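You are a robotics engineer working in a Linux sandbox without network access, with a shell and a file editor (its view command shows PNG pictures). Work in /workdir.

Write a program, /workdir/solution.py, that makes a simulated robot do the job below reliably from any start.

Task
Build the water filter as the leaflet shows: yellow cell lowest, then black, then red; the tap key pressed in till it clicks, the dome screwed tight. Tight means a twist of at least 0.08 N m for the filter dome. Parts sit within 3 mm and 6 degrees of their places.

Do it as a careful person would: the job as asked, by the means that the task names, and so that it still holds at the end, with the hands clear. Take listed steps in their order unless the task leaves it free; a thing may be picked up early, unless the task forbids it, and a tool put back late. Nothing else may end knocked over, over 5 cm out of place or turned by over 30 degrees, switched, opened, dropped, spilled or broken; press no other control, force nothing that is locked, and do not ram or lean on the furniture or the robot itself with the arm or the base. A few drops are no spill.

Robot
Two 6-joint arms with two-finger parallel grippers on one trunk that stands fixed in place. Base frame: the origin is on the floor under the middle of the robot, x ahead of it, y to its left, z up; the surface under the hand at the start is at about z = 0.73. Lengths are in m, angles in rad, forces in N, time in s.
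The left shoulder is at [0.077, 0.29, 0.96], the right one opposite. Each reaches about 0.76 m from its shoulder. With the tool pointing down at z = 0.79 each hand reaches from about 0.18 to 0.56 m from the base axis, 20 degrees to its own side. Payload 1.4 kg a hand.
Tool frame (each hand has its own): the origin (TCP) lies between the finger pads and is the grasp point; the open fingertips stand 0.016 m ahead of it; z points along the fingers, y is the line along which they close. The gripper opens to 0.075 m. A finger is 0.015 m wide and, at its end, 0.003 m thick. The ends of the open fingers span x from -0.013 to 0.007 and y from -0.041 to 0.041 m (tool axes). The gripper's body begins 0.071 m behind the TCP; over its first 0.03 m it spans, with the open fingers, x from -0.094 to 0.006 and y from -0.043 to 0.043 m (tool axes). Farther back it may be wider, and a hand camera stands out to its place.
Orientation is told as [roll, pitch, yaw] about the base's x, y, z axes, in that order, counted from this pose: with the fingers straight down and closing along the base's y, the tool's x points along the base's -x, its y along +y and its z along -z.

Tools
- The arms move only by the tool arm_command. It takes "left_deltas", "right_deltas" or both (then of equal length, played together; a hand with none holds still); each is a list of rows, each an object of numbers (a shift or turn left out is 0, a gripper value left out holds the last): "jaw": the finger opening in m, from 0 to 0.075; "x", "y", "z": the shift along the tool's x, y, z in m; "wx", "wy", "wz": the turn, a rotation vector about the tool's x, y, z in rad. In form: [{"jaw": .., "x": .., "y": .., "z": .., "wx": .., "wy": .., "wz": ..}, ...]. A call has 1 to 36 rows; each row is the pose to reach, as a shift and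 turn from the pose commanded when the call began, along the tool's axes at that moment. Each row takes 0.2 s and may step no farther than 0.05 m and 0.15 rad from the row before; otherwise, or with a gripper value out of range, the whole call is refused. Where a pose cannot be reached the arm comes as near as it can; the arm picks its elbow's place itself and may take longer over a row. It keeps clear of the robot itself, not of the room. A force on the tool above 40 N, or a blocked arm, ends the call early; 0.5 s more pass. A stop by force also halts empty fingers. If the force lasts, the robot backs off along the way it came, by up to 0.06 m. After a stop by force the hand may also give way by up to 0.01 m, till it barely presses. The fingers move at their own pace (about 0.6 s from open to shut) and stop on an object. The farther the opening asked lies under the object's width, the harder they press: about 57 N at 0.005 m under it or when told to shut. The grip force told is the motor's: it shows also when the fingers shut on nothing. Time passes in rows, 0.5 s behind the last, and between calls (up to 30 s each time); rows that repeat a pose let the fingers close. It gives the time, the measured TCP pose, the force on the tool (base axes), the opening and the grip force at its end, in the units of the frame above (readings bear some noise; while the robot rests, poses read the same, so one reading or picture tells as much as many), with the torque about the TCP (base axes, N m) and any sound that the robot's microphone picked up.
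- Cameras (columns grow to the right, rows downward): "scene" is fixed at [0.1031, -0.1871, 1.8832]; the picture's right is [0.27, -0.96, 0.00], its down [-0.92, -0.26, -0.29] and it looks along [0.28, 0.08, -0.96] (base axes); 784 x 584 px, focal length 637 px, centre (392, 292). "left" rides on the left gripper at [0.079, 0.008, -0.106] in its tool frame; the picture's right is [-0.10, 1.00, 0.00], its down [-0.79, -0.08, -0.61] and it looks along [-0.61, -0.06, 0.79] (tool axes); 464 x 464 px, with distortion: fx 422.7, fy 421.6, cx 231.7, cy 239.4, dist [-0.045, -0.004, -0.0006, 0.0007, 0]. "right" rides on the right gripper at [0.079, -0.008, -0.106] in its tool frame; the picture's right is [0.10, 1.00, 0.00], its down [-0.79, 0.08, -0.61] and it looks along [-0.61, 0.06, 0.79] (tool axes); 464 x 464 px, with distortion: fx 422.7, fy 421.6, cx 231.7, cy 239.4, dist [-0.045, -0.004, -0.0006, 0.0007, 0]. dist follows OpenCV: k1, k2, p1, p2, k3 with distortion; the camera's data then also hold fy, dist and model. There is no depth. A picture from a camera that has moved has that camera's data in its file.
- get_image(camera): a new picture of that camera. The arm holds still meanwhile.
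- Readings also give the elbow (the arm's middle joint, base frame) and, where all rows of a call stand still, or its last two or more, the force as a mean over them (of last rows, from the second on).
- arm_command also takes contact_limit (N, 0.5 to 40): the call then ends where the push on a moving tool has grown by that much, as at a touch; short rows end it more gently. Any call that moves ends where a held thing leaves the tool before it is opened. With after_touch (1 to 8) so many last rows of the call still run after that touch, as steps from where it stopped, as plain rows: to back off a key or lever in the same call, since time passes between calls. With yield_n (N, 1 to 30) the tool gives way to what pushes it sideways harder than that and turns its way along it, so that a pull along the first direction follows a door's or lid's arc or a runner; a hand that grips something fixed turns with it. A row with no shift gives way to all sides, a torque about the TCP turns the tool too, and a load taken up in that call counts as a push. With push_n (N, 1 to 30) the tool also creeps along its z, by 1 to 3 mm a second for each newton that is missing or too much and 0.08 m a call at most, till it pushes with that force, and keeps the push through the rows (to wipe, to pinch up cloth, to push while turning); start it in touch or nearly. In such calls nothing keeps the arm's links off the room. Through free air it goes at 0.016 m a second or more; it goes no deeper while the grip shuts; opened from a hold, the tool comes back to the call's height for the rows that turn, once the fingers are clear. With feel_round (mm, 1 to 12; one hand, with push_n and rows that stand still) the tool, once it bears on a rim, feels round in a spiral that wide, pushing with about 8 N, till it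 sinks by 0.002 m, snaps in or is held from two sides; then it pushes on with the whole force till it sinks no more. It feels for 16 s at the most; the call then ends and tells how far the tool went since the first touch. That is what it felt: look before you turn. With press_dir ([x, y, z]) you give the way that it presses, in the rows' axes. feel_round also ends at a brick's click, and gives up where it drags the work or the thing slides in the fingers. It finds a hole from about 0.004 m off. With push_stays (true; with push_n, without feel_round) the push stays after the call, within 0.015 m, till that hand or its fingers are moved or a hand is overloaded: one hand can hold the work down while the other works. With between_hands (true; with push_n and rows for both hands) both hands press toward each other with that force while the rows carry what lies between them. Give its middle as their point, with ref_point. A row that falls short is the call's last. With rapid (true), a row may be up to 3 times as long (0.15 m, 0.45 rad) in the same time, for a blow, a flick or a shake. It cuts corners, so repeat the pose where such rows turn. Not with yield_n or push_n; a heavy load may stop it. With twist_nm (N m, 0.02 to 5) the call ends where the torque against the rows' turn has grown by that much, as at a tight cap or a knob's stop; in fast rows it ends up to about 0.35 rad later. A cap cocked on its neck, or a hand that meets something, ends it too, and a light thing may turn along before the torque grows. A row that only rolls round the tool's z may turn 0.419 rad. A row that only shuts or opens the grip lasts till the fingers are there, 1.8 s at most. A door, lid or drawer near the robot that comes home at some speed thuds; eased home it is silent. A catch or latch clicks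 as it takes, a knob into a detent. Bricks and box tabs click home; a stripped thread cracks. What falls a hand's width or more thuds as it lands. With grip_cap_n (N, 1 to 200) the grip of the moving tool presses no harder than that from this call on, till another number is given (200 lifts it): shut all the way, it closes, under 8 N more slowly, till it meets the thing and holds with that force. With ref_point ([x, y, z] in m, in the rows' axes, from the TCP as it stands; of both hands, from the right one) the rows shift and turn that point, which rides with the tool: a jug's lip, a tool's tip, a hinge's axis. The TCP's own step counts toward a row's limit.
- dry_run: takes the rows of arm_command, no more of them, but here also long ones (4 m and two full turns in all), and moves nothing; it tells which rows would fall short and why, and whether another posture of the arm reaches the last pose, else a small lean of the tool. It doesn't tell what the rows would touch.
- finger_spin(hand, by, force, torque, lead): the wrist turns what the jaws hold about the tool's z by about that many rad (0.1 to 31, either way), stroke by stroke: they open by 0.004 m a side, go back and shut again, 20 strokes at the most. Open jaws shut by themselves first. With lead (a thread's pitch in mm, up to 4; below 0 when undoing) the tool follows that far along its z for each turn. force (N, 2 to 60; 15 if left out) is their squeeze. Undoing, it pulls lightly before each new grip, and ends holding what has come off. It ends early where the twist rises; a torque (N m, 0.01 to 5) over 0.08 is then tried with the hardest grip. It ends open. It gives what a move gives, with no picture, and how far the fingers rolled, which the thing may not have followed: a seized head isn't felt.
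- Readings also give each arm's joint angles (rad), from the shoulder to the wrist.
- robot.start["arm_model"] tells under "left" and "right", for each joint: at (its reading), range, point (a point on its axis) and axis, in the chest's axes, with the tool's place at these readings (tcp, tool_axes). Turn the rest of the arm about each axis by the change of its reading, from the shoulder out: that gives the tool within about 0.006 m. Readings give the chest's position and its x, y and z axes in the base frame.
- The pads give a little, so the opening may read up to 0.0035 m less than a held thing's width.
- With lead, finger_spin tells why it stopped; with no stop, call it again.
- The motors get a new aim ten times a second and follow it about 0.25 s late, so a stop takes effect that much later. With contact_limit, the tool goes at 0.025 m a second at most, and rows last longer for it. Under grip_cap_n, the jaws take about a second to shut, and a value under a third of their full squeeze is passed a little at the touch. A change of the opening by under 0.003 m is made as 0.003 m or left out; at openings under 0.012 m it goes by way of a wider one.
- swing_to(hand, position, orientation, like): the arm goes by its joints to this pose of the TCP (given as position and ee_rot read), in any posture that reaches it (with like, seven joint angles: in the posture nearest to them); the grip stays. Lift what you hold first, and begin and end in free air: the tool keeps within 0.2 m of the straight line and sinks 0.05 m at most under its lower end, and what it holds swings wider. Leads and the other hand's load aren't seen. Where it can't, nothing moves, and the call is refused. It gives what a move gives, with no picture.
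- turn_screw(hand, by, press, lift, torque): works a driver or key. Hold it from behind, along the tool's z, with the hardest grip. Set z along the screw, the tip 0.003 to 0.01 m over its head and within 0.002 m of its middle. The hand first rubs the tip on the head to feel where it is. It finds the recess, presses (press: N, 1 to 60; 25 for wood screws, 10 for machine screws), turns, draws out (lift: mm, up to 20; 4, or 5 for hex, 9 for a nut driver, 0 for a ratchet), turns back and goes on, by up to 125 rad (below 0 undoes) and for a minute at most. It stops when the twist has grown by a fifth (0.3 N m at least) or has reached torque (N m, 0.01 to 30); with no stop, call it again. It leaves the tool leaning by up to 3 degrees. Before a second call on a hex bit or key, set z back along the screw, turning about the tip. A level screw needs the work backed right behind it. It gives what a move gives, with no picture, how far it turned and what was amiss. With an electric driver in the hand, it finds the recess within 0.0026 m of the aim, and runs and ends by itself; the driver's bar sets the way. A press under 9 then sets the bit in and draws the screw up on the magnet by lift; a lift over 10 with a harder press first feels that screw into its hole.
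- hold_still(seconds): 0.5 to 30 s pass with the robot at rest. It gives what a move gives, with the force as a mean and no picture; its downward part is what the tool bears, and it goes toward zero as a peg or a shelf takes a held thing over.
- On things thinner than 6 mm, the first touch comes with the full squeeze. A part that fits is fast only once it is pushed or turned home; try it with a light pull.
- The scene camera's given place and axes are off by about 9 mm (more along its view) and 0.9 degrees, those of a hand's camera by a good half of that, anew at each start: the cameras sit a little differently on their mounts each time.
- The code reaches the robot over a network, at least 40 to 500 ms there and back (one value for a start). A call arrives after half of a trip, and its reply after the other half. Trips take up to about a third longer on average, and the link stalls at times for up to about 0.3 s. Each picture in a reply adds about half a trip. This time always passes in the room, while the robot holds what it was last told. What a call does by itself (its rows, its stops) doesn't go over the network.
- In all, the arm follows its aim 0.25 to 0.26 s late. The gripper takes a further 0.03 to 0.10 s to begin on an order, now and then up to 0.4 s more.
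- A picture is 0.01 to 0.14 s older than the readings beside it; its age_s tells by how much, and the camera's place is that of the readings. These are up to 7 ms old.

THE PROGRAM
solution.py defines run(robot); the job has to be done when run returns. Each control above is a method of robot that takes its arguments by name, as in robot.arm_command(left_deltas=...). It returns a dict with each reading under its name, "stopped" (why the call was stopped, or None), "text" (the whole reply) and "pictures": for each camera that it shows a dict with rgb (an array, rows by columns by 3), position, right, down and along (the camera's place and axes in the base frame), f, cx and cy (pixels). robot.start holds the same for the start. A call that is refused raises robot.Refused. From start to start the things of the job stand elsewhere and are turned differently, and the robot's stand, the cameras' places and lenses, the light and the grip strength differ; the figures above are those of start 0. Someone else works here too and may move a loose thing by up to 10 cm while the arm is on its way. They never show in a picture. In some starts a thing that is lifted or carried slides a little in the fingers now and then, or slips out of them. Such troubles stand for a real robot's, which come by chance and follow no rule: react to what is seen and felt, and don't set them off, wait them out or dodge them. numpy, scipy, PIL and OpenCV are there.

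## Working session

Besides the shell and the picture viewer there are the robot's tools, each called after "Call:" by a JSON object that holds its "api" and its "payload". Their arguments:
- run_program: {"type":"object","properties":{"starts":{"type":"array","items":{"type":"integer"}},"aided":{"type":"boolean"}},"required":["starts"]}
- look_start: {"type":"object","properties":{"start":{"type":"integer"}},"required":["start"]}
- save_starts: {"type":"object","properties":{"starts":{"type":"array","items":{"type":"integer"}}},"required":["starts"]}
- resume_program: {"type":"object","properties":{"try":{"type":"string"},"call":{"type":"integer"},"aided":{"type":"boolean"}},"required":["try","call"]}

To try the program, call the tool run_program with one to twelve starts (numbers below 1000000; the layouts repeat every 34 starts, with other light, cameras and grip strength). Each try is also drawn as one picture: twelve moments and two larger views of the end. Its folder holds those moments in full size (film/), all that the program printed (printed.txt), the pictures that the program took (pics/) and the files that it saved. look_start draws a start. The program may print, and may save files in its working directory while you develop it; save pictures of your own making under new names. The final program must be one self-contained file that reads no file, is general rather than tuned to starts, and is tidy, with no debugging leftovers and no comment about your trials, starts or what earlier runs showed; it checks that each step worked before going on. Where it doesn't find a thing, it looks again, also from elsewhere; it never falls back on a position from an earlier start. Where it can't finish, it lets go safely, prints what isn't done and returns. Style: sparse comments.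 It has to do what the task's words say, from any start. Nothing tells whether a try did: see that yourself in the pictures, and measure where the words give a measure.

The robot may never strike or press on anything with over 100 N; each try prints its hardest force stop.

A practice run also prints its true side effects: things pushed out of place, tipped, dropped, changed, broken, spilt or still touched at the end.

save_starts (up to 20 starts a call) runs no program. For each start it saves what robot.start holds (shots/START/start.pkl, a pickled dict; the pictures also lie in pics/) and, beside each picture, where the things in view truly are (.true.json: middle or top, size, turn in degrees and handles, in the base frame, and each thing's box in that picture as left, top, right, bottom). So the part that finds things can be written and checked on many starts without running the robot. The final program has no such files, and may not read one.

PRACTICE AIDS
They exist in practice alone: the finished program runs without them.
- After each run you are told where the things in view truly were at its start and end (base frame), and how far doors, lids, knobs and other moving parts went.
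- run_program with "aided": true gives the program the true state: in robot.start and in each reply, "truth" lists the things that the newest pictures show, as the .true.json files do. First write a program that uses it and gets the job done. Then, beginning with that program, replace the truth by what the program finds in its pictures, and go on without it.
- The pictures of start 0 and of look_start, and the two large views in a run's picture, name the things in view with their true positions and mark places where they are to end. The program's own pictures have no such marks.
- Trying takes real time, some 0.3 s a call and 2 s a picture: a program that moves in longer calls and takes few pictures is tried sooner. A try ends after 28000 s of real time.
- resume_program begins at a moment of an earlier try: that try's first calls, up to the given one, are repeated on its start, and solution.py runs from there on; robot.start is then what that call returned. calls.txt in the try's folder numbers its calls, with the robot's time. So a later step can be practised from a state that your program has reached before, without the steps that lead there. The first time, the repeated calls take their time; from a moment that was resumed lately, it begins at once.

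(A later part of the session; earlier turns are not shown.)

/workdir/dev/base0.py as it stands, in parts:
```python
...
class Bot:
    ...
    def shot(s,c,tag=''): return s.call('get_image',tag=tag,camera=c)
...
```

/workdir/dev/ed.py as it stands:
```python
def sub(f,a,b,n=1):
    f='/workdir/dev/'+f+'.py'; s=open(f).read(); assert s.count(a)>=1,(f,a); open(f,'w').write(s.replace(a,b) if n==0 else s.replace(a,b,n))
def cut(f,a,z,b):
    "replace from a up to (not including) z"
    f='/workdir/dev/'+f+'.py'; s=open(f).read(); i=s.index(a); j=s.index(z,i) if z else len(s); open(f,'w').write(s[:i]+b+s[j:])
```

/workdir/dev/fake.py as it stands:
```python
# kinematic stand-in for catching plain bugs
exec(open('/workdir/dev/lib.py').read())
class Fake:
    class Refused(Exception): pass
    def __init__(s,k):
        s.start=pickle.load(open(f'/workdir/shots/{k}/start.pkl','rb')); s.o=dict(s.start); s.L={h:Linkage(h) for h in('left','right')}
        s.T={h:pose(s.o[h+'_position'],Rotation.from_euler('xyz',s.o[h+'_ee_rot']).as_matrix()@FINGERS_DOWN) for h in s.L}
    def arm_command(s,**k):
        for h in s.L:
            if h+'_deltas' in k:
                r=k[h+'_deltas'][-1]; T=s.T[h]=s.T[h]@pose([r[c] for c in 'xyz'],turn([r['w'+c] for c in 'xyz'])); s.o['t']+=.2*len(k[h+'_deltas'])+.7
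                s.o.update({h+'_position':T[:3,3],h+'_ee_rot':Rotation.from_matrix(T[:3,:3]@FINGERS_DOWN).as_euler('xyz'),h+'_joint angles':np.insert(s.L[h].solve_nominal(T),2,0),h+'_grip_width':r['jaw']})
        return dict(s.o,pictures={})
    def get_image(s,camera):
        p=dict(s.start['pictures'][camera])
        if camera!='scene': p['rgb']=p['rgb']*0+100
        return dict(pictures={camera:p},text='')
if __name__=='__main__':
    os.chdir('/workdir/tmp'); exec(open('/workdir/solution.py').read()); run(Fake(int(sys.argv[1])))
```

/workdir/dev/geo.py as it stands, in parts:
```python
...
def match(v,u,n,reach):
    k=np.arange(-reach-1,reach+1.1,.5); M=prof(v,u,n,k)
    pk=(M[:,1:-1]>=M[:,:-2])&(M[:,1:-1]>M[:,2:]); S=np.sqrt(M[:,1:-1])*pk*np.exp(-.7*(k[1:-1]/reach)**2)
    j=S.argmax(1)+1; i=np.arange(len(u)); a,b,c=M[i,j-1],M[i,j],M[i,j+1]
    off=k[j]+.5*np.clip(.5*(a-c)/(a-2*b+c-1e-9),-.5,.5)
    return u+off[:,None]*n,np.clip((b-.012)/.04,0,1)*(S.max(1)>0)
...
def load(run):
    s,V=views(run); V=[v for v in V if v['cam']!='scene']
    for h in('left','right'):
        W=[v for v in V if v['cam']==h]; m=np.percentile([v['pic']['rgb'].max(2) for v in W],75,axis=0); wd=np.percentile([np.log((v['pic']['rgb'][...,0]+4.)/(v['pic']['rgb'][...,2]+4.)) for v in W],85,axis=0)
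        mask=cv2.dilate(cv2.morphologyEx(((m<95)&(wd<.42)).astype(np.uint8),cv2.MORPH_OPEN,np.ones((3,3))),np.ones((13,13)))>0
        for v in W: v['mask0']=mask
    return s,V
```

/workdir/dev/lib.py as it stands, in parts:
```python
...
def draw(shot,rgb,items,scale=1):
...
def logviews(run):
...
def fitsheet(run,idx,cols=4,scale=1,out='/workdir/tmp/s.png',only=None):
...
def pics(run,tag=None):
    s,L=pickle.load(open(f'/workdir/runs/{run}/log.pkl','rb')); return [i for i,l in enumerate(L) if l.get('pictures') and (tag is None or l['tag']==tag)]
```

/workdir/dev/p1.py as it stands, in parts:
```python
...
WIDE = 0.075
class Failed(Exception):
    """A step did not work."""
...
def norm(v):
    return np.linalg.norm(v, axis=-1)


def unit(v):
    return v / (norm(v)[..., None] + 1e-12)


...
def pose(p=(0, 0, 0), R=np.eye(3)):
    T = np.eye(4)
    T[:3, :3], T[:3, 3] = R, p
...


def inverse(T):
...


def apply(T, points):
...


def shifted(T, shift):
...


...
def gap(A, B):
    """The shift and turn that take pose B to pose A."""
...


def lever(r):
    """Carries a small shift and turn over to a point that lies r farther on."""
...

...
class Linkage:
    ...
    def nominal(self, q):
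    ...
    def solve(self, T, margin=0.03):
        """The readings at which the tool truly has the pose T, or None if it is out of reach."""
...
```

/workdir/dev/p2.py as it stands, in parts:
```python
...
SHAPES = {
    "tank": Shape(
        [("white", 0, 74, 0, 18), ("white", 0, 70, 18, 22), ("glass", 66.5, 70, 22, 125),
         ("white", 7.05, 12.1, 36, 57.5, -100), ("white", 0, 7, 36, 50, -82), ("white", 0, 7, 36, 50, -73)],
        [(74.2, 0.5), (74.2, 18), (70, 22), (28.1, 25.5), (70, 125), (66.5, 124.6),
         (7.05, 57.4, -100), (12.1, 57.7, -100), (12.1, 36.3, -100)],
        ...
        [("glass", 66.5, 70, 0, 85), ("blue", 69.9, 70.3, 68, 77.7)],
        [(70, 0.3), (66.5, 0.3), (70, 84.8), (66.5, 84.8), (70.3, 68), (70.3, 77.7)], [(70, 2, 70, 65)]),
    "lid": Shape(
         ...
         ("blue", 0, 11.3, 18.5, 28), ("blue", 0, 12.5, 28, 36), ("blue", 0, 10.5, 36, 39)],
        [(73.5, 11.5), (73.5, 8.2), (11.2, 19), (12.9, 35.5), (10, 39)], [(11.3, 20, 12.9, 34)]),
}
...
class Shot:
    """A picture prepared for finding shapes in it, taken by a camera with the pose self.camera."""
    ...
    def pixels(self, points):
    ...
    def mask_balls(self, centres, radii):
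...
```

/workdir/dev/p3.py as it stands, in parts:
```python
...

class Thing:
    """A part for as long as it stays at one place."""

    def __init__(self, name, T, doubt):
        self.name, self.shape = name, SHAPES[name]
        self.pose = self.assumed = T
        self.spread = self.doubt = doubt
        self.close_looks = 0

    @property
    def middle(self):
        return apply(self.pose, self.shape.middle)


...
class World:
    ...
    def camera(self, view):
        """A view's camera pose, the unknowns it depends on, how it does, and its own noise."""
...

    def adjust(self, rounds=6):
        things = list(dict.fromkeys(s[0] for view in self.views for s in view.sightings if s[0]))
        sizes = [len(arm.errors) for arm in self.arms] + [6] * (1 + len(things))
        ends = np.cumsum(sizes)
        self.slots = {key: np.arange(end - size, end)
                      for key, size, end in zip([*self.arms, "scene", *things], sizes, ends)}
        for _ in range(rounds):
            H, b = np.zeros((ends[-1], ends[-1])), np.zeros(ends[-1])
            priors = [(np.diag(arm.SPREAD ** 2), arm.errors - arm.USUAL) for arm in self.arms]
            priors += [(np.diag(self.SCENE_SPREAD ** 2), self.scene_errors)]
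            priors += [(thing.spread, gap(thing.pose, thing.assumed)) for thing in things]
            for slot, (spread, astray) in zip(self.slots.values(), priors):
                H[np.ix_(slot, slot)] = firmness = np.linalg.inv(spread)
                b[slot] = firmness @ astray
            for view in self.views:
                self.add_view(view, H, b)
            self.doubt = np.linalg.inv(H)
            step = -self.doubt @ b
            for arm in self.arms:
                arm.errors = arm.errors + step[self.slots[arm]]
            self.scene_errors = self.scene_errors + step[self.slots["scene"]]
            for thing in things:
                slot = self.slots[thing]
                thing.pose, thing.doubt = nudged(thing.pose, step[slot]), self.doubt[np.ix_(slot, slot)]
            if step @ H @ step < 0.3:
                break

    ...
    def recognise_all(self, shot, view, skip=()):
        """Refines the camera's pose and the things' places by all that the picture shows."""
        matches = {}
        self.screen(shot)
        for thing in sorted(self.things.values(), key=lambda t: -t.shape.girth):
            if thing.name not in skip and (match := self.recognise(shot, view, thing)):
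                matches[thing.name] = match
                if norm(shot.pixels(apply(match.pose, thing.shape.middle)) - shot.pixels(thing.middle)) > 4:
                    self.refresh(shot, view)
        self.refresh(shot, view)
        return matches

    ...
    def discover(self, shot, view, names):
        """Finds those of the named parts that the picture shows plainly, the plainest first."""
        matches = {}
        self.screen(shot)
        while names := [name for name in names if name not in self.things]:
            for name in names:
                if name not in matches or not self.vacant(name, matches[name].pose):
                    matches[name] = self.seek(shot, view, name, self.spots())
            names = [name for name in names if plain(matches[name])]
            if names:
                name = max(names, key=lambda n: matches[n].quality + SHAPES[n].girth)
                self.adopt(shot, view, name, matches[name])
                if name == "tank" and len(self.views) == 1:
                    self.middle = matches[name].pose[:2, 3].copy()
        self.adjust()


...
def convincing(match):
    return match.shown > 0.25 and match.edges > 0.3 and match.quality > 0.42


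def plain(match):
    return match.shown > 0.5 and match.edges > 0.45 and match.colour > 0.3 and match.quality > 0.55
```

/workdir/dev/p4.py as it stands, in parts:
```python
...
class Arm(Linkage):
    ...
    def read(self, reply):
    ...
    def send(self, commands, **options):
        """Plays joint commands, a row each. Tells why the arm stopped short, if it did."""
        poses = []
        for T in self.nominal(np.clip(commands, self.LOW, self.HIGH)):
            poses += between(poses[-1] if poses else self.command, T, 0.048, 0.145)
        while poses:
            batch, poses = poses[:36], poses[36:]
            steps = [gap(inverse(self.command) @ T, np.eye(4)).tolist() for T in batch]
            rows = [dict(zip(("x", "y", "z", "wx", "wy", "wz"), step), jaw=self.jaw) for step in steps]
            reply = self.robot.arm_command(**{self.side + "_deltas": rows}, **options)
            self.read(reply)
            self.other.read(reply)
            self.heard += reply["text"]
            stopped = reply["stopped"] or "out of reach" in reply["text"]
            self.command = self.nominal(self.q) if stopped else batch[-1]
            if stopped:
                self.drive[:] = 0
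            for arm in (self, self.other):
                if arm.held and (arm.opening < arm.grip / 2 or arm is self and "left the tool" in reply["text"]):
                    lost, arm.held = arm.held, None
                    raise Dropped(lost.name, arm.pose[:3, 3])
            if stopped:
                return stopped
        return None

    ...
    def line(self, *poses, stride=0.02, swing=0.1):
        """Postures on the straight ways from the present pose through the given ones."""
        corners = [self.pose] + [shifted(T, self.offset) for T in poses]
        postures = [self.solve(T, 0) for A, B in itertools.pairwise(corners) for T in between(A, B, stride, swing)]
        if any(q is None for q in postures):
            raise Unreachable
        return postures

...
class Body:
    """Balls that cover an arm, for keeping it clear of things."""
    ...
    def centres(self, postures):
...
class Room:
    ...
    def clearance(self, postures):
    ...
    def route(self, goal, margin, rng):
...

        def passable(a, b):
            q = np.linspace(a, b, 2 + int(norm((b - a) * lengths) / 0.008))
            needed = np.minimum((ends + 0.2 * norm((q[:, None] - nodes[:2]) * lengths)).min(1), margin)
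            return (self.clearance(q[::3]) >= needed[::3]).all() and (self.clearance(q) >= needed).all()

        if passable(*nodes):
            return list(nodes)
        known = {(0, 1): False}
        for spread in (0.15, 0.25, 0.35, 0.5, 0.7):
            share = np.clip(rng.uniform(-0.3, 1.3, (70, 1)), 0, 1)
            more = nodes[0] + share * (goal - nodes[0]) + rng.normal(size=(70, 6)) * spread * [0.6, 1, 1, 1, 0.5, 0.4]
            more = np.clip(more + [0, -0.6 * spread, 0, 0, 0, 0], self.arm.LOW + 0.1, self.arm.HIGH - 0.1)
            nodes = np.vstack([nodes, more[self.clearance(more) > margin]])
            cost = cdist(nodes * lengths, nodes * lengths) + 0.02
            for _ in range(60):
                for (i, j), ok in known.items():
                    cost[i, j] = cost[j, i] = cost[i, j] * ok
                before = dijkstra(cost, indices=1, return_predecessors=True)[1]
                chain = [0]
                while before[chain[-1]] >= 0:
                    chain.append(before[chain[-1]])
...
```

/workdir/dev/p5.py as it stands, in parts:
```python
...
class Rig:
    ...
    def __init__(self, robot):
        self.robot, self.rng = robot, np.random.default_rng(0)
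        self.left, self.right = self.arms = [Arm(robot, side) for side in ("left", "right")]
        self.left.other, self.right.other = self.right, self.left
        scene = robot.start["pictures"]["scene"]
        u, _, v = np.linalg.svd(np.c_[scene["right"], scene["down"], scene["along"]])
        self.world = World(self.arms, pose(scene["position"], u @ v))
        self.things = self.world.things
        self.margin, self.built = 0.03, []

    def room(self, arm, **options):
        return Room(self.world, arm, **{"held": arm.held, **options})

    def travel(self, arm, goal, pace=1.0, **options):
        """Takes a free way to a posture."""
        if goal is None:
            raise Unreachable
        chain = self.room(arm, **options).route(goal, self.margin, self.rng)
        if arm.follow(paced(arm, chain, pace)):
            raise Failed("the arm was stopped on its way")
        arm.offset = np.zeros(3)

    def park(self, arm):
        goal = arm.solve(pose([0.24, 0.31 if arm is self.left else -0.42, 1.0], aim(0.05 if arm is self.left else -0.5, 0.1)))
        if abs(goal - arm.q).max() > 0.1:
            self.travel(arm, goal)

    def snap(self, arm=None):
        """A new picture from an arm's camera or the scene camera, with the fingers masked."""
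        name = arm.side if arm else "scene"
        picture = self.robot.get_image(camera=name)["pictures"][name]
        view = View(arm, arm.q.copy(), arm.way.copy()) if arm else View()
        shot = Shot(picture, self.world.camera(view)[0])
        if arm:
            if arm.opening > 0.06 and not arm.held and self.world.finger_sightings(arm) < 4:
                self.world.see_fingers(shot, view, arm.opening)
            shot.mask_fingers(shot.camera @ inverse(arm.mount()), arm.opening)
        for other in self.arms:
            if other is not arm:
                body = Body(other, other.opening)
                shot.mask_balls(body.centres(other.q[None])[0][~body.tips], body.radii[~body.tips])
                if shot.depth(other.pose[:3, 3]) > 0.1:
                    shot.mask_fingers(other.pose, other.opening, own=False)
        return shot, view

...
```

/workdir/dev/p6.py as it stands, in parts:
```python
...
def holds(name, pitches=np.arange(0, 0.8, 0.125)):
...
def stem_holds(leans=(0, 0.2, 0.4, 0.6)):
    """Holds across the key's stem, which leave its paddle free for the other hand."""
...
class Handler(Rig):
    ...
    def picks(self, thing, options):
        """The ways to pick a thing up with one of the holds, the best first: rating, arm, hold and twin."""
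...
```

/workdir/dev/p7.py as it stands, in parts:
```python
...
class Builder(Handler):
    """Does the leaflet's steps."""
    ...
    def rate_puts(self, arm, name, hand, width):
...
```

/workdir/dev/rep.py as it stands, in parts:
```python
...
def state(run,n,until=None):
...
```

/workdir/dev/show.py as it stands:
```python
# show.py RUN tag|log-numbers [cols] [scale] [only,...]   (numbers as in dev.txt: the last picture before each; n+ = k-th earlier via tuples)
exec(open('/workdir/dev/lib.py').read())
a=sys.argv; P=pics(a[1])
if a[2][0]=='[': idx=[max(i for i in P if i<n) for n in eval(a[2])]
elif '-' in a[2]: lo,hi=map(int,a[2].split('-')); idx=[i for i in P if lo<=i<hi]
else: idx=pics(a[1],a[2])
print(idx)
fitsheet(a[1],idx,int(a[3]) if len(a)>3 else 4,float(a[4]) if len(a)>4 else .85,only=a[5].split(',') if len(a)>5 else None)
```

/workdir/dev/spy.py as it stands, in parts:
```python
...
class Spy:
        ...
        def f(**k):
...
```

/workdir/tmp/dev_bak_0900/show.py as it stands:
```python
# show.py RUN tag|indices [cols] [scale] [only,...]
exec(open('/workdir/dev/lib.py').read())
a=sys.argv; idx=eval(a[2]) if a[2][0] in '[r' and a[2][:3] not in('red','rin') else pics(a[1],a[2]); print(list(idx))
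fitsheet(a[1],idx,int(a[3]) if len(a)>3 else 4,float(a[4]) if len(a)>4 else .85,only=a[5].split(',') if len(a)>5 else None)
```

```bash
cd /workdir; cat > tmp/a2.py <<'E'
exec(open('/workdir/dev/lib.py').read()); exec(open('/workdir/dev/rep.py').read())
b=state('011_start4',37,'Builder.fetch'); th=b.things['key']
print(th.pose, b.world.middle)
for n,t in b.things.items(): print(n,t.middle)
P=b.picks(th,stem_holds()); print([(round(r,2),a.side,h.awkward) for r,a,h,S in P])
P=b.picks(th,stem_holds(np.arange(-1,1.1,.25))); print([(round(r,2),a.side,h.awkward) for r,a,h,S in P])
for arm in b.arms: print(arm.side,arm.errors[:6],[b.rate_puts(arm,'key',h.hand,h.width).max() for h in holds('key',(0,.15,.3,.45))])
E
python tmp/a2.py; python - <<'E'
import pickle
TR=pickle.load(open('/workdir/tmp/truth.pkl','rb'))
for k in range(34):
    t=TR[k]; c=t['filter tank']['centre']; K=t['tap key']; print(k,[round(c[0]+.019,2),round(c[1],2)],K['centre'],K['tilt'],K['yaw'])
E
```

```text
[[ 0.1697 -0.8364 -0.5212  0.4121]
 [-0.259  -0.5481  0.7953 -0.1259]
 [-0.9509  0.0001 -0.3096  0.758 ]
 [ 0.      0.      0.      1.    ]] [0.43 0.  ]
lid [ 0.4641 -0.3219  0.7615]
red [ 0.6223 -0.1965  0.752 ]
yellow [ 0.5708 -0.3587  0.7518]
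case [0.6394 0.2154 0.7654]
sleeve [0.5481 0.1781 0.7746]
ring [0.6019 0.4104 0.7844]
deck [0.3964 0.2823 0.7554]
tank [0.5228 0.0504 0.8045]
black [0.3291 0.0907 0.752 ]
key [ 0.4017 -0.11    0.7518]
dome [ 0.3897 -0.124   0.7711]
[]
[]
left [-0.0029  0.0136 -0.0022 -0.0429 -0.0216 -0.0059] [np.float64(1.2853674947783054), np.float64(1.6006210857971244), np.float64(1.5848933319666119), np.float64(1.5622447313283292)]
right [ 0.0098  0.005   0.009   0.0422  0.0385 -0.0178] [np.float64(-inf), np.float64(1.3526348025535422), np.float64(1.598331557078401), np.float64(1.5796423571137503)]
0 [0.48, 0.0] [0.365, -0.25, 0.752] 108 -9.0
1 [0.43, 0.05] [0.519, -0.382, 0.748] 143 7.0
2 [0.43, 0.0] [0.554, 0.058, 0.752] 108 6.0
3 [0.48, 0.0] [0.548, -0.259, 0.752] 108 86.0
4 [0.53, 0.05] [0.557, -0.198, 0.752] 108 14.0
5 [0.48, 0.0] [0.551, -0.214, 0.752] 108 -74.0
6 [0.43, 0.05] [0.506, -0.104, 0.752] 108 -14.0
7 [0.43, 0.05] [0.288, -0.074, 0.752] 108 -114.0
8 [0.48, 0.0] [0.55, -0.319, 0.752] 108 -97.0
9 [0.48, 0.0] [0.447, -0.146, 0.752] 108 -35.0
10 [0.48, 0.0] [0.564, -0.345, 0.752] 108 -176.0
11 [0.53, 0.05] [0.356, -0.101, 0.752] 108 117.0
12 [0.48, 0.05] [0.348, -0.183, 0.752] 108 34.0
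13 [0.48, 0.0] [0.604, -0.277, 0.752] 108 -56.0
14 [0.43, 0.1] [0.511, -0.257, 0.752] 108 139.0
15 [0.43, 0.05] [0.424, -0.11, 0.752] 108 50.0
16 [0.48, 0.0] [0.505, -0.417, 0.752] 108 176.0
17 [0.48, 0.1] [0.337, -0.074, 0.752] 108 -43.0
18 [0.53, 0.0] [0.342, 0.067, 0.752] 108 -26.0
19 [0.53, 0.05] [0.35, 0.067, 0.752] 108 79.0
20 [0.48, 0.0] [0.528, -0.318, 0.752] 108 137.0
21 [0.48, 0.0] [0.398, -0.209, 0.752] 108 97.0
22 [0.48, 0.0] [0.601, 0.133, 0.752] 108 122.0
23 [0.48, 0.0] [0.57, -0.141, 0.752] 108 -137.0
24 [0.48, 0.0] [0.443, -0.123, 0.752] 108 78.0
25 [0.43, 0.0] [0.251, -0.041, 0.752] 108 3.0
26 [0.48, 0.05] [0.605, 0.208, 0.752] 108 159.0
27 [0.48, 0.0] [0.612, -0.302, 0.752] 108 -34.0
28 [0.43, 0.1] [0.547, 0.134, 0.752] 108 -83.0
29 [0.43, 0.1] [0.56, -0.031, 0.752] 95 90.0
30 [0.43, 0.05] [0.454, -0.219, 0.752] 108 -81.0
31 [0.48, 0.05] [0.587, -0.343, 0.752] 108 -11.0
32 [0.43, 0.0] [0.464, 0.153, 0.752] 108 50.0
33 [0.43, 0.0] [0.285, -0.083, 0.752] 108 8.0
```

```bash
cd /workdir; sed -n 40,100p dev/lib.py; python dev/show.py 011_start4 0-9 2 1.0
```

```text
        if l['call']=='arm_command' and h+'_deltas' in l['args']:
            rows=[T@pose([r[c] for c in 'xyz'],turn([r['w'+c] for c in 'xyz'])) for r in l['args'][h+'_deltas']]; T=P(l) if l['stopped'] else rows[-1]
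            out.append(dict(i=i,tag=l['tag'],cmd=np.array([K.solve_nominal(r) for r in rows]),q=K.solve_nominal(P(l)),l=l))
    return out
def fitsheet(run,idx,cols=4,scale=1,out='/workdir/tmp/s.png',only=None):
    s,L=pickle.load(open(f'/workdir/runs/{run}/log.pkl','rb')); F=pickle.load(open(f'/workdir/runs/{run}/fits.pkl','rb')); ims=[]
    for i in idx:
        cam,p=next(iter(L[i]['pictures'].items())); sh=Shot(p,np.eye(4)); it=[]; txt=[]
        for f in F:
            if f[0]==i and f[1] and (not only or f[1] in only):
                sh.masked=np.unpackbits(f[7])[:sh.masked.size].reshape(sh.masked.shape); it.append((SHAPES[f[1]],f[2],'')); txt.append('%s %.2f %.2f %.2f'%(f[1],*f[3:6]))
        im=draw(sh,p['rgb'],it,scale)
        if cam=='scene': im=cv2.resize(im[int(100*scale):int(564*scale),int(120*scale):int(584*scale)],(int(464*scale),)*2)
        else: im=im[::-1,::-1].copy()
        for k,t in enumerate([f'{i} {cam} {L[i]["tag"]}']+txt): cv2.putText(im,t,(3,12+12*k),0,.4,(0,255,255),1)
        ims.append(im)
    while len(ims)%cols: ims.append(ims[0]*0)
    if os.path.exists(out): os.remove(out)
    cv2.imwrite(out,np.vstack([np.hstack(ims[k:k+cols]) for k in range(0,len(ims),cols)]))
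def pics(run,tag=None):
    s,L=pickle.load(open(f'/workdir/runs/{run}/log.pkl','rb')); return [i for i,l in enumerate(L) if l.get('pictures') and (tag is None or l['tag']==tag)]
[2, 3, 5, 7]
```

View /workdir/tmp/s.png

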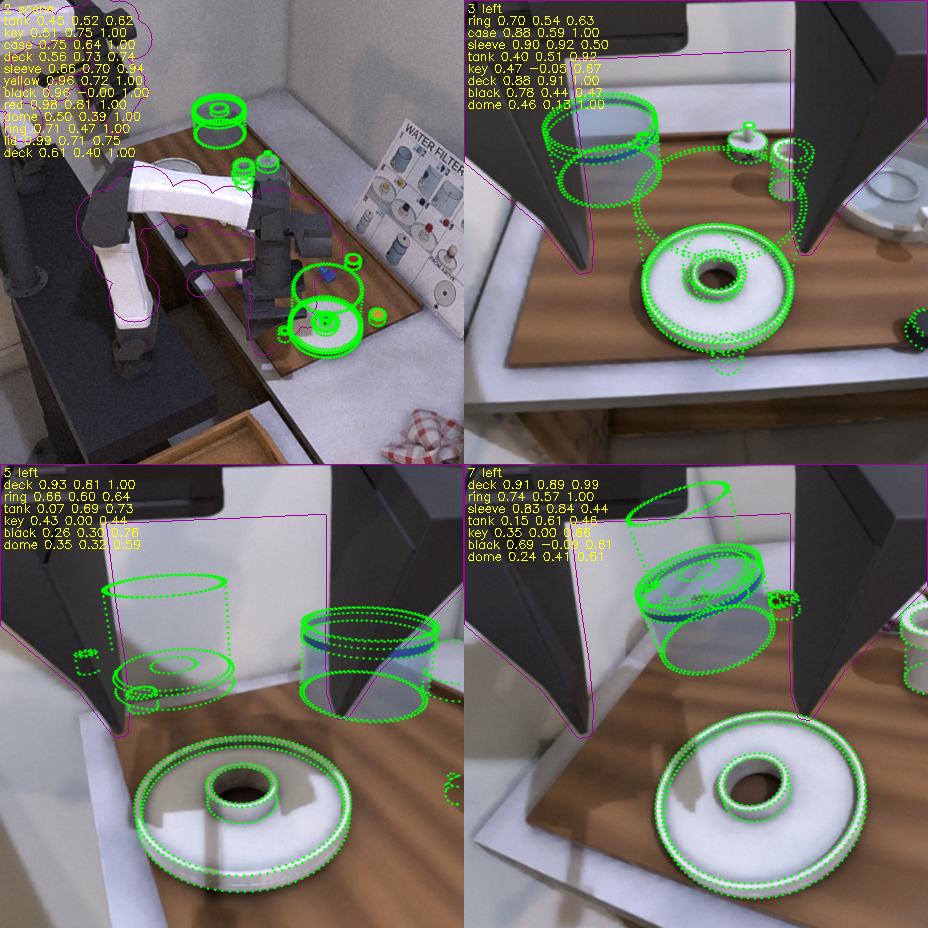

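```bash
cd /workdir; ls shots | tr '\n' ' '; python - <<'E'
import pickle,glob,numpy as np
np.set_printoptions(precision=2,suppress=True)
for k in sorted(int(x.split('/')[1]) for x in glob.glob('shots/*/start.pkl')):
    s=pickle.load(open(f'shots/{k}/start.pkl','rb')); p=s['pictures']['scene']
    print(k,np.array(p['position']),np.array(p['along']),round(p['f']),end=' | ' if k%2==0 else '\n')
E
```

```text
0 1 10 11 12 13 14 15 16 17 18 19 2 20 21 22 23 24 25 26 27 28 29 3 30 31 32 33 4 5 6 7 8 9 0 [ 0.1  -0.19  1.88] [ 0.28  0.08 -0.96] 637 | 1 [0.11 0.15 1.87] [ 0.22 -0.12 -0.97] 567
2 [ 0.09 -0.73  1.52] [ 0.41  0.61 -0.68] 693 | 3 [0.14 0.22 1.86] [ 0.23 -0.2  -0.95] 513
4 [-0.2  -1.22  2.03] [ 0.39  0.68 -0.63] 802 | 5 [ 0.1  -0.11  1.89] [ 0.3   0.06 -0.95] 669
6 [ 0.08 -0.21  1.84] [ 0.37  0.17 -0.91] 730 | 7 [-0.03 -0.12  1.85] [ 0.38  0.09 -0.92] 767
8 [0.04 0.18 1.88] [ 0.32 -0.19 -0.93] 640 | 9 [ 0.04 -0.2   1.88] [ 0.36  0.11 -0.92] 766
10 [ 0.09 -1.1   1.64] [ 0.27  0.77 -0.57] 802 | 11 [0.16 0.01 1.91] [ 0.23 -0.02 -0.97] 684
12 [0.17 0.06 1.88] [ 0.29 -0.05 -0.96] 644 | 13 [-0.26 -1.39  1.76] [ 0.42  0.75 -0.51] 802
14 [ 0.13 -0.18  1.81] [ 0.33  0.2  -0.92] 718 | 15 [ 0.08 -0.03  1.9 ] [ 0.3   0.01 -0.95] 780
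16 [ 0.15 -0.01  1.9 ] [ 0.28  0.01 -0.96] 720 | 17 [ 0.03 -0.    2.24] [ 0.28  0.06 -0.96] 802
18 [ 0.23 -0.19  1.91] [ 0.25  0.14 -0.96] 681 | 19 [0.01 0.1  2.22] [ 0.3  -0.05 -0.95] 802
20 [-0.35 -1.09  2.11] [ 0.45  0.56 -0.7 ] 802 | 21 [ 0.18 -0.02  1.86] [ 0.26  0.01 -0.97] 690
22 [0.11 0.09 1.91] [ 0.29 -0.11 -0.95] 728 | 23 [-0.05 -0.2   2.21] [ 0.32  0.09 -0.94] 802
24 [-0.05  0.27  2.22] [ 0.32 -0.19 -0.93] 802 | 25 [-0.06 -0.83  1.14] [ 0.55  0.78 -0.31] 708
26 [0.14 0.29 1.85] [ 0.24 -0.2  -0.95] 516 | 27 [0.13 0.08 1.9 ] [ 0.27 -0.12 -0.95] 694
28 [-0.1   0.13  2.18] [ 0.38 -0.02 -0.93] 802 | 29 [-0.04 -0.2   2.19] [ 0.28  0.2  -0.94] 802
30 [-0.05 -0.06  2.24] [ 0.26  0.03 -0.97] 802 | 31 [ 0.16 -0.03  1.9 ] [ 0.22  0.03 -0.97] 626
32 [ 0.12 -0.21  1.89] [ 0.26  0.14 -0.96] 655 | 33 [-0.18 -1.09  1.42] [ 0.48  0.76 -0.44] 802
```

```bash
cd /workdir; cat > tmp/st1.py <<'E'
exec(open('/workdir/dev/lib.py').read())
rows=[]
for run in sorted(x.split('/')[-1] for x in glob.glob('runs/011*')):
    s,V=logviews(run); V={v['i']:v for v in V}; F=pickle.load(open(f'runs/{run}/fits.pkl','rb'))
    D=[]
    for i,n,rel,e,c,sh,cam,_ in F:
        if n is None or n not in V[i]['truth']: continue
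        t=V[i]['truth'][n]; d=apply(cam@rel,SHAPES[n].middle)-t['centre']-[.019*(n=='tank'),0,0]; D.append((n,V[i]['cam']=='scene',e,c,sh,d,i))
    off=np.median([d[5] for d in D if d[2]>.8 and not d[1] and d[6]>30],0)
    rows+=[(n,sc,e,c,sh,norm(d-off),run,i) for n,sc,e,c,sh,d,i in D]
pickle.dump(rows,open('tmp/fitrows.pkl','wb'))
for sc in (False,True):
  print('scene' if sc else 'hand','   good(<6mm): n edges p2 p10 p50 colour p2 p10 | bad(>15mm) n edges p50 p90 max, n passing conv, n e>.55&c>.3')
  for n in SHAPES:
    G=np.array([r[2:5] for r in rows if r[0]==n and r[1]==sc and r[5]<.006 and r[4]>.25 and r[7]>30]).reshape(-1,3); B=np.array([r[2:5] for r in rows if r[0]==n and r[1]==sc and r[5]>.02 and r[4]>.25]+[(0,0,0)])
    if len(G): print('%7s %4d'%(n,len(G)),np.percentile(G[:,0],[2,10,50]).round(2),np.percentile(G[:,1],[2,10,50]).round(2),'|',len(B),np.percentile(B[:,0],[50,90,100]).round(2),((B[:,0]>.3)&(B[:,0]+B[:,1]>.84)).sum(),((B[:,0]>.55)&(B[:,1]>.3)).sum())
E
python tmp/st1.py
```

```text
hand    good(<6mm): n edges p2 p10 p50 colour p2 p10 | bad(>15mm) n edges p50 p90 max, n passing conv, n e>.55&c>.3
   tank   84 [0.63 0.68 0.75] [0.55 0.67 0.89] | 15 [0.13 0.16 0.4 ] 1 0
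    key   87 [0.39 0.69 0.81] [0.55 0.77 0.87] | 36 [0.42 0.67 0.9 ] 12 2
   case   72 [0.31 0.48 0.74] [0.39 0.49 0.63] | 36 [0.26 0.68 0.98] 14 9
   deck  134 [0.59 0.68 0.82] [0.31 0.47 0.73] | 18 [0.15 0.39 0.58] 3 2
 sleeve   98 [0.39 0.6  0.74] [0.26 0.43 0.59] | 7 [0.12 0.27 0.33] 0 0
 yellow   48 [0.63 0.72 0.83] [0.75 0.79 0.87] | 1 [0. 0. 0.] 0 0
  black   77 [0.5  0.63 0.8 ] [0.18 0.29 0.74] | 3 [0.26 0.61 0.69] 0 0
    red   81 [0.64 0.77 0.84] [0.58 0.73 0.87] | 1 [0. 0. 0.] 0 0
   dome  154 [0.75 0.84 0.94] [0.46 0.54 0.72] | 79 [0.35 0.64 0.99] 25 11
   ring   50 [0.59 0.66 0.71] [0.26 0.39 0.58] | 1 [0. 0. 0.] 0 0
    lid   63 [0.53 0.7  0.95] [0.58 0.64 0.77] | 8 [0.3  0.96 0.97] 3 2
scene    good(<6mm): n edges p2 p10 p50 colour p2 p10 | bad(>15mm) n edges p50 p90 max, n passing conv, n e>.55&c>.3
   tank   80 [0.65 0.67 0.72] [0.34 0.55 0.89] | 7 [0.33 0.69 0.75] 5 2
    key   69 [0.63 0.66 0.83] [0.79 0.8  0.82] | 12 [0.72 0.75 0.75] 9 8
   case   43 [0.74 0.76 0.89] [0.45 0.52 0.86] | 10 [0.74 0.88 0.94] 9 9
   deck   86 [0.61 0.63 0.75] [0.64 0.79 0.86] | 15 [0.57 0.72 0.83] 11 10
 sleeve   73 [0.77 0.81 0.87] [0.64 0.67 0.75] | 7 [0.15 0.89 0.94] 3 3
 yellow   58 [0.81 0.83 0.91] [0.44 0.54 0.71] | 6 [0.89 0.95 0.96] 5 5
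  black   59 [0.81 0.83 0.93] [0.28 0.3  0.48] | 7 [0.92 0.96 0.96] 6 5
    red   66 [0.69 0.73 0.94] [0.61 0.64 0.76] | 5 [0.91 0.97 0.98] 4 4
   dome   85 [0.88 0.9  0.96] [0.33 0.4  0.47] | 12 [0.7  0.97 1.  ] 11 8
   ring   89 [0.69 0.7  0.76] [0.22 0.22 0.34] | 8 [0.77 0.81 0.81] 7 2
    lid   90 [0.95 0.96 0.99] [0.66 0.67 0.74] | 7 [0.97 1.   1.  ] 4 4
```

```bash
cd /workdir; for s in 3 12 14; do echo "--- $s"; sed -n '/== ring/,$p' runs/011_start$s/dev.txt | cut -c1-130 | head -34; done
```

```text
--- 3
[507 951s] == ring
[517 968s]  pick ring left awk 0.62 w 3.6/3.6 [-0.2 -0.4 -5.7]
[518 968s]   gauge 1 SLID [  2.8   0.7  -4.4 -11.7  -2.2   5.4]
[527 987s]  enter lean 0 depth 7.7 short -0.5 [-0.8  0.5  8.1 10.6]
[532 993s]  check ring [ 0.9 -0.3  0.6  1.6  3.7] true ([2, -2, 110], 0, 36.0)
[532 993s] == lid
[542 1011s]   FAIL in pick : the lid did not come to lie well in the fingers @ ['pick:1415', 'grasp:1424']
[549 1028s]  inspect lid [ 0.359 -0.399  0.761] True ('tilt 0', array([-125.4, -404.5,  -43.4])) ([-126, -405, -43], 0, -136.0)
[557 1042s]   FAIL in pick : the lid did not come to lie well in the fingers @ ['pick:1415', 'grasp:1424']
[564 1060s]  inspect lid [ 0.388 -0.398  0.761] True ('tilt 0', array([ -95.6, -403.6,  -43.4])) ([-96, -404, -43], 0, -138.0)
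[572 1074s]  pick lid right awk 0.62 w 22.8/22.8 [ 7.  -0.8 35.1]
[573 1074s]   gauge 1 SLID [-11.5   0.2   9.4  -1.    5.1   0.6]
[582 1092s]  enter lean 0 depth 8.0 short -0.9 [ -2.   -2.1 -14.5  15.9]
[585 1095s]  check lid [-1.5 -1.4 -0.6  0.   4.9] true ([0, -3, 164], 0, -89.0)
--- 12
[233 380s] == ring
[241 392s]  pick ring left awk 0.50 w 2.9/2.9 [ 0.7 -0.1  0.5]
[242 392s]   gauge 1 SLID [  3.    1.9  -6.4 -24.4  12.4  10. ]
[246 399s]   gauge 1 SLID [ 4.   0.4 -5.7 -5.9 24.8  0.8]
[251 409s]  enter lean 0 depth 7.7 short 9.0 [-0.9  0.3 -5.1 -3.4]
[253 410s]   gauge 1  [-0.4  0.2  1.1 -2.3 -3.7  3.9]
[258 422s]  enter lean 0.05 depth 7.7 short 9.3 [-0.1  0.5  3.3  0.9]
[260 423s]   gauge 1  [ 0.4  0.2 -1.8 -4.2  5.5 -2.2]
[265 434s]  enter lean 0.05 depth 7.7 short 4.6 [-7.2  5.  12.3 11.3]
[272 446s]  enter lean 0.05 depth 7.7 short 8.0 [-0.   3.3 15.3 -7.5]
[274 447s]   gauge 1  [-1.9  0.1  1.9  1.  -8.7  8.8]
[276 453s]  enter lean 0.05 depth 7.7 short 9.3 [-1.4 -0.3 -5.8 -1.2]
[277 454s]   FAIL in fit : the ring does not go in @ ['fit:1729', 'insert:1683']
[280 459s]   gauge 1 SLID [ -2.4  -0.1   4.2   0.8 -13.4  -4.6]
[284 466s]  put down ring [0.384 0.265 0.786] tilt 0.01
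[290 485s]  inspect ring [0.388 0.265 0.784] True ('tilt 0', array([-100.7,  219.3,  -19.9])) ([-101, 220, -20], 0, -51.0)
[295 494s]  pick ring left awk 0.50 w 3.1/3.1 [-1.9  1.4 -7.2]
[296 494s]   gauge 1 SLID [ 14.7   1.   -7.7 -10.3  96.9  -0.5]
[298 498s]   gauge 0  [ 0.  0.  0. -0. -0. -0.]
[304 509s]  enter lean 0 depth 7.7 short 3.3 [-1.2 -1.1 -1.  11.5]
[309 518s]  enter lean 0.05 depth 7.7 short 2.0 [-6.4  1.9 17.  27.7]
[314 524s]   FAIL in check : the ring does not sit right @ ['check:1708']
[323 540s]  pick ring left awk 0.50 w 3.1/2.9 [-1.4  0.4 -8.9]
[324 540s]   gauge 1 SLID [ 15.3   1.3  -4.3 -15.9 103.8  15.8]
[326 542s]   gauge 1  [ 1.7 -0.3 -1.6  4.9 10.6  4.3]
[328 545s]   gauge 1  [-1.4 -0.2  1.6 -2.1 -8.2 -6. ]
[333 555s]  enter lean 0 depth 7.7 short -0.1 [-3.4  1.3  5.8 22.6]
[336 559s]  check ring [ -0.4   0.2  -0.7  -8.7 -13. ] true ([0, 0, 110], 0, -67.0)
[336 559s] == lid
[346 575s]  pick lid right awk 0.62 w 23.8/23.8 [ 5.8 -1.2 30.5]
[347 575s]   gauge 0  [ 0.  0.  0.  0. -0.  0.]
[349 579s]   gauge 1 SLID [ -4.6   1.5  -4.4 -19.9   4.3  16.8]
[351 581s]   gauge 0  [ 0.  0. -0. -0. -0. -0.]
[356 591s]  enter lean 0 depth 8.0 short 9.6 [  0.9   1.3  19.  -28.4]
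--- 14
[262 505s] == ring
[272 522s]  pick ring left awk 0.50 w 3.2/3.2 [0.1 1.6 0.2]
[273 522s]   gauge 1 SLID [ 4.9  0.6 -6.  -8.1 12.   0.1]
[277 530s]   gauge 1 SLID [ -2.6  -0.2   3.6   0.1 -11.7   0.8]
[282 542s]  enter lean 0 depth 7.7 short 0.5 [-1.   2.  16.6 10.4]
[285 546s]  check ring [  0.9   0.6  -0.6   8.5 -10.2] true ([0, 1, 110], 0, -46.0)
[285 546s] == lid
[293 564s]  pick lid left awk 0.62 w 24.5/24.5 [ 4.5  1.7 16.7]
[294 564s]   gauge 1  [-1.9 -0.4 -0.1 -0.9 -0.4  1.4]
[296 573s]   gauge 0  [ 1.9  0.4  0.1  0.9  0.4 -1.4]
[298 574s]   gauge 1 SLID [ 0.9 -0.6 -8.9 -0.6 55.9  0.8]
[301 583s]  enter lean 0 depth 8.0 short 9.0 [-1.6  0.7  0.9 -1.5]
[306 592s]  enter lean 0.05 depth 8.0 short 10.3 [  4.8  -1.6  -3.6 -22.5]
[308 594s]   gauge 1 SLID [-6.6  0.1  8.9  1.9 -1.9  0.2]
[312 604s]  enter lean 0.05 depth 8.0 short 2.2 [ 3.7 -2.3 -0.8  2.6]
[317 611s]   FAIL in check : the lid does not sit right @ ['check:1708']
[328 630s]  pick lid left awk 0.50 w 24.5/24.5 [ 3.4  2.3 18.4]
[329 630s]   gauge 1 SLID [ -3.    0.8  -0.3 -23.8   6.6  13.3]
[338 646s]  enter lean 0 depth 8.0 short -0.4 [ 0.6 -0.7  3.2 10.2]
[341 649s]  check lid [ 0.1 -1.8 -0.5  0.3  3.3] true ([1, 0, 164], 0, 177.0)
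```

```bash
cd /workdir; grep -n "^\[[0-9]* [0-9]*s\] ==" runs/011_start12/dev.txt runs/011_start14/dev.txt | cut -c1-60 | tr '\n' ' '; python - <<'E'
exec(open('/workdir/dev/lib.py').read())
r='011_start12'; a=pics(r,'black'); b=pics(r,'red'); c=pics(r,'ring'); d=pics(r,'lid'); print(a,b,c,d)
fitsheet(r,[a[0],a[-1],b[0],b[-1],c[3],c[4],d[-3],d[-1]],4,.8,only=['ring','lid'])
E
```

```text
runs/011_start12/dev.txt:2:[36 74s] == key runs/011_start12/dev.txt:11:[78 137s] == case runs/011_start12/dev.txt:17:[98 168s] == deck runs/011_start12/dev.txt:21:[117 196s] == sleeve runs/011_start12/dev.txt:25:[140 232s] == yellow runs/011_start12/dev.txt:28:[158 261s] == black runs/011_start12/dev.txt:31:[179 296s] == red runs/011_start12/dev.txt:35:[197 324s] == dome runs/011_start12/dev.txt:39:[215 355s] == screw runs/011_start12/dev.txt:46:[233 380s] == ring runs/011_start12/dev.txt:74:[336 559s] == lid runs/011_start14/dev.txt:2:[36 81s] == key runs/011_start14/dev.txt:19:[111 234s] == case runs/011_start14/dev.txt:23:[132 270s] == deck runs/011_start14/dev.txt:27:[149 298s] == sleeve runs/011_start14/dev.txt:31:[167 330s] == yellow runs/011_start14/dev.txt:34:[185 363s] == black runs/011_start14/dev.txt:37:[207 402s] == red runs/011_start14/dev.txt:41:[227 437s] == dome runs/011_start14/dev.txt:45:[247 480s] == screw runs/011_start14/dev.txt:52:[262 505s] == ring runs/011_start14/dev.txt:58:[285 546s] == lid [159, 161, 167, 169, 171] [180, 182, 187, 189, 191, 196] [234, 236, 241, 243, 245, 252, 259, 266, 273, 279, 285, 287, 289, 291, 295, 297, 299, 305, 311, 313, 316, 318, 323, 325, 327, 335] [337, 339, 346, 348, 350, 357, 364, 371, 378, 388, 394, 396, 398, 401, 408, 411, 413, 421]
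```

View /workdir/tmp/s.png

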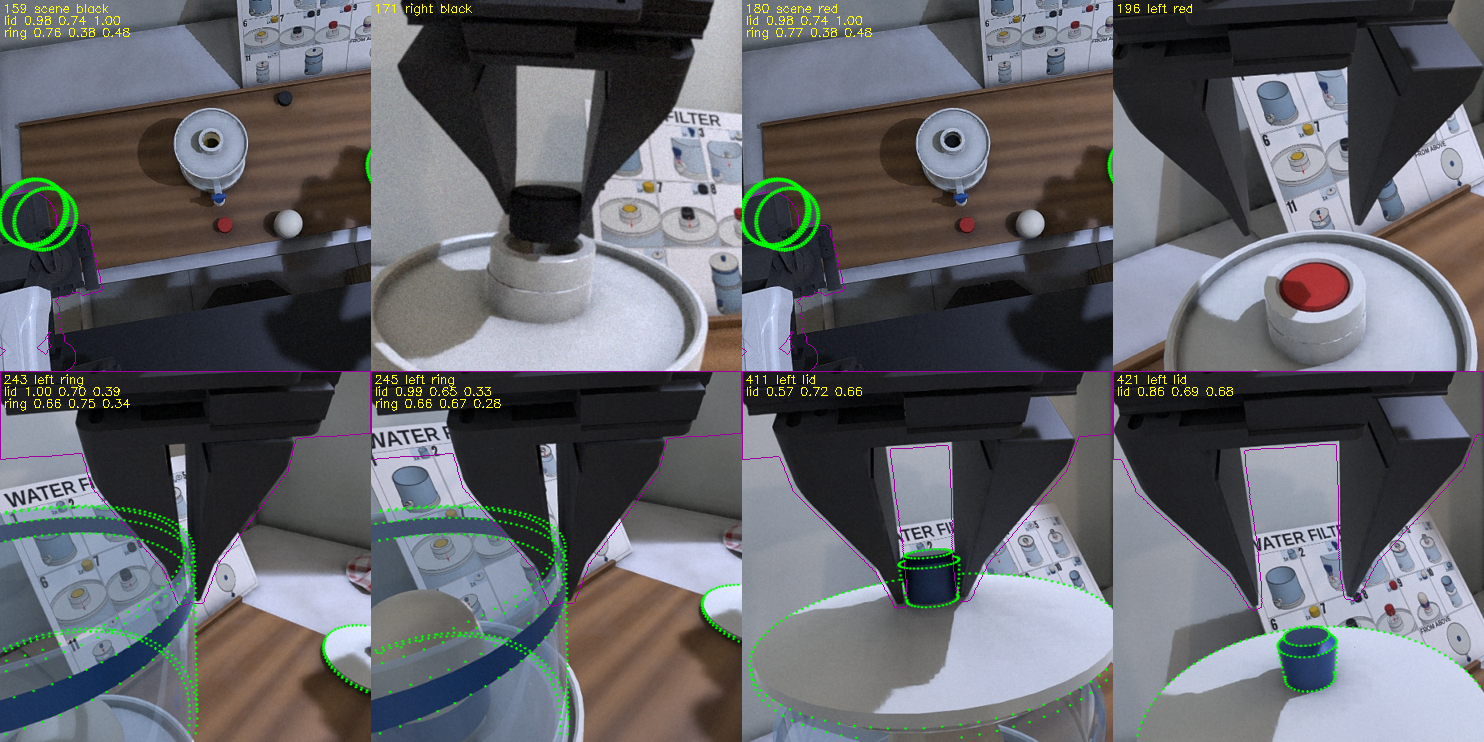

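```bash
cd /workdir; cp -r dev tmp/dev_bak_1000; cat > tmp/e.py <<'E'
exec(open('/workdir/dev/ed.py').read())
# shapes
sub('p2','[(70, 0.3), (66.5, 0.3), (70, 84.8), (66.5, 84.8), (70.3, 68), (70.3, 77.7)]','[(69.8, 0), (66.6, 0.1), (70, 84.6), (66.7, 84.8), (70.2, 68), (70.2, 77.7)]')
sub('p2','[(73.5, 11.5), (73.5, 8.2), (11.2, 19), (12.9, 35.5), (10, 39)], [(11.3, 20, 12.9, 34)]','[(73.5, 11.5), (73.4, 7.5), (10.8, 18.5), (12.9, 35.6), (10, 38.7)], [(10.9, 20, 12.5, 34)]')
# ties
cut('p3','class Thing:','    @property\n    def middle','''class Thing:
    """A part for as long as it stays at one place; with a base, that place is expected relative to the base."""

    def __init__(self, name, T, doubt, base=None):
        self.name, self.shape, self.base = name, SHAPES[name], base
        self.pose, self.assumed = T, inverse(base.pose) @ T if base else T
        self.spread = self.doubt = doubt
        self.close_looks = 0

''')
sub('p3','''    def adjust(self, rounds=6):
        things = list(dict.fromkeys(s[0] for view in self.views for s in view.sightings if s[0]))
''','''    def add_expectation(self, thing, H, b):
        slot, J, expected = self.slots[thing], np.eye(6), thing.assumed
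        if thing.base:
            expected = thing.base.pose @ expected
            slot, J = np.r_[slot, self.slots[thing.base]], np.c_[J, -lever((expected - thing.base.pose)[:3, 3])]
        firmness = J.T @ np.linalg.inv(thing.spread)
        H[np.ix_(slot, slot)] += firmness @ J
        b[slot] += firmness @ gap(thing.pose, expected)

    def adjust(self, rounds=6):
        things = [thing for view in self.views for thing, _, _ in view.sightings if thing]
        things += [thing for thing in self.things.values() if thing.base]
        things = list(dict.fromkeys(things + [thing.base for thing in things if thing.base]))
''')
cut('p3','            priors = [(np.diag(arm.SPREAD','            for view in self.views:\n                self.add_view','''            priors = [(arm.SPREAD, arm.errors - arm.USUAL) for arm in self.arms] + [(self.SCENE_SPREAD, self.scene_errors)]
            for slot, (spread, astray) in zip(self.slots.values(), priors):
                H[slot, slot], b[slot] = 1 / spread ** 2, astray / spread ** 2
            for thing in things:
                self.add_expectation(thing, H, b)
''')
sub('p3','''                matches[thing.name] = match
                if norm(shot.pixels(apply(match.pose, thing.shape.middle)) - shot.pixels(thing.middle)) > 4:
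''','''                matches[thing.name] = match
                moved = norm(shot.pixels(apply(match.pose, thing.shape.middle)) - shot.pixels(thing.middle))
                if moved > 4 or view.arm and thing.name in ("tank", "deck"):
''')
sub('p3','''                if name == "tank" and len(self.views) == 1:
                    self.middle = matches[name].pose[:2, 3].copy()
''','''                if name == "tank":
                    self.middle = matches[name].pose[:2, 3].copy()
''')
sub('p3','return match.shown > 0.25 and match.edges > 0.3 and match.quality > 0.42','return match.shown > 0.25 and match.edges > 0.5 and match.quality > 0.45')
sub('p3','match.shown > 0.5 and match.edges > 0.45 and match.colour > 0.3 and match.quality > 0.55','match.shown > 0.5 and match.edges > 0.58 and match.colour > 0.2 and match.quality > 0.52')
# planner
sub('p4','''        known = {(0, 1): False}
''','''        known = {(0, 1): False}
        for T in map(self.arm.tool, nodes):
            ways_out = [self.arm.solve(shifted(T, unit(way) * length))
                        for way in (Z, -T[:3, 2], Z - X, 0.3 * Z - X) for length in (0.03, 0.07, 0.13)]
            nodes = np.vstack([nodes, *(q for q in ways_out if q is not None)])
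''')
sub('p4','''            reply = self.robot.arm_command(**{self.side + "_deltas": rows}, **options)
''','''            try:
                reply = self.robot.arm_command(**{self.side + "_deltas": rows}, **options)
            except self.robot.Refused as refusal:
                raise Failed(f"a move was refused ({refusal})") from refusal
''')
sub('p4','postures = [self.solve(T, 0) for A, B','postures = [self.solve(T, -0.01) for A, B')
# parking
sub('p5','''        self.margin, self.built = 0.03, []
''','''        self.margin, self.built = 0.03, []
        self.parking = {arm: self.out_of_view(arm) for arm in self.arms}

    def out_of_view(self, arm):
        """A posture on the arm's own side in which it hides little of the work top from the scene camera."""
        ready = np.array([0, -0.15, 1.85, 1.35, math.pi / 2, 0])
        postures = ready + self.rng.uniform([-1.7, -0.9, -1.3, -1.5, 0, 0], [0.1, 0.2, 0.9, 0.1, 0, 0], (500, 6))
        room = self.room(arm, alone=True)
        postures = postures[(room.clearance(postures) > 0.04) & (arm.nominal(postures)[:, 2, 3] > 0.97)]
        eye = self.world.scene[:3, 3]
        rays = unit(np.array(list(itertools.product(np.arange(0.26, 0.68, 0.05), np.arange(-0.44, 0.5, 0.05), [0.77]))) - eye)
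        balls = room.body.centres(postures) - eye
        hidden = ((balls ** 2).sum(2)[..., None] - (balls @ rays.T) ** 2 < (room.body.radii[:, None] + 0.02) ** 2).any(1)
        return postures[np.argmin(hidden.mean(1) + 0.025 * norm(postures - ready))]
''')
cut('p5','''        goal = arm.solve(pose([0.24''','    def snap','''        if abs(self.parking[arm] - arm.q).max() > 0.1:
            self.travel(arm, self.parking[arm])

''')
E
python tmp/e.py; cat > tmp/a3.py <<'E'
exec(open('/workdir/dev/lib.py').read())
exec(open('/workdir/dev/fake.py').read().split("if __name__")[0].split('\n',2)[2])
ims=[]
for k in (0,2,4,13,25,33,24,26):
    t0=time.time(); f=Fake(k); r=Builder(f); p=f.start['pictures']['scene']; sh=Shot(p,r.world.scene)
    for a in r.arms:
        B=Body(a,WIDE); sh.mask_balls(B.centres(r.parking[a][None])[0],B.radii)
    print(k,[(r.parking[a].round(2),a.nominal(r.parking[a])[:3,3].round(2)) for a in r.arms],round(time.time()-t0,1))
    ims.append(cv2.resize(draw(sh,p['rgb'],[]),None,fx=.5,fy=.5,interpolation=cv2.INTER_AREA))
cv2.imwrite('tmp/s.png',np.vstack([np.hstack(ims[:4]),np.hstack(ims[4:])]))
E
python tmp/a3.py
```

```text
0 [(array([-0.17, -0.3 ,  1.73,  1.18,  1.57,  0.  ]), array([0.32, 0.34, 1.08])), (array([-0.69, -0.3 ,  1.66,  1.21,  1.57,  0.  ]), array([ 0.26, -0.47,  1.1 ]))] 0.1
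2 [(array([-0.12, -0.16,  2.02,  1.38,  1.57,  0.  ]), array([0.22, 0.32, 0.97])), (array([-0.23, -0.74,  1.27,  1.  ,  1.57,  0.  ]), array([ 0.21, -0.34,  1.36]))] 0.1
4 [(array([-0.12, -0.16,  2.02,  1.38,  1.57,  0.  ]), array([0.22, 0.32, 0.97])), (array([ 0.09, -0.53,  0.76,  0.8 ,  1.57,  0.  ]), array([ 0.17, -0.29,  1.53]))] 0.1
13 [(array([-0.12, -0.16,  2.02,  1.38,  1.57,  0.  ]), array([0.22, 0.32, 0.97])), (array([-0.04, -0.61,  1.35,  1.16,  1.57,  0.  ]), array([ 0.26, -0.31,  1.28]))] 0.1
25 [(array([-0.12, -0.16,  2.02,  1.38,  1.57,  0.  ]), array([0.22, 0.32, 0.97])), (array([-0.01, -0.08,  1.63,  1.27,  1.57,  0.  ]), array([ 0.34, -0.3 ,  1.05]))] 0.0
33 [(array([-0.12, -0.16,  2.02,  1.38,  1.57,  0.  ]), array([0.22, 0.32, 0.97])), (array([-0.05, -0.93,  1.82,  1.28,  1.57,  0.  ]), array([ 0.19, -0.31,  1.15]))] 0.0
24 [(array([-0.15, -1.04,  0.98,  1.41,  1.57,  0.  ]), array([0.02, 0.29, 1.34])), (array([-0.26, -0.33,  1.63,  1.27,  1.57,  0.  ]), array([ 0.3 , -0.36,  1.11]))] 0.1
26 [(array([-0.19, -0.84,  1.26,  1.41,  1.57,  0.  ]), array([0.15, 0.32, 1.28])), (array([ 0.02, -0.17,  1.53,  1.23,  1.57,  0.  ]), array([ 0.35, -0.29,  1.1 ]))] 0.0
```

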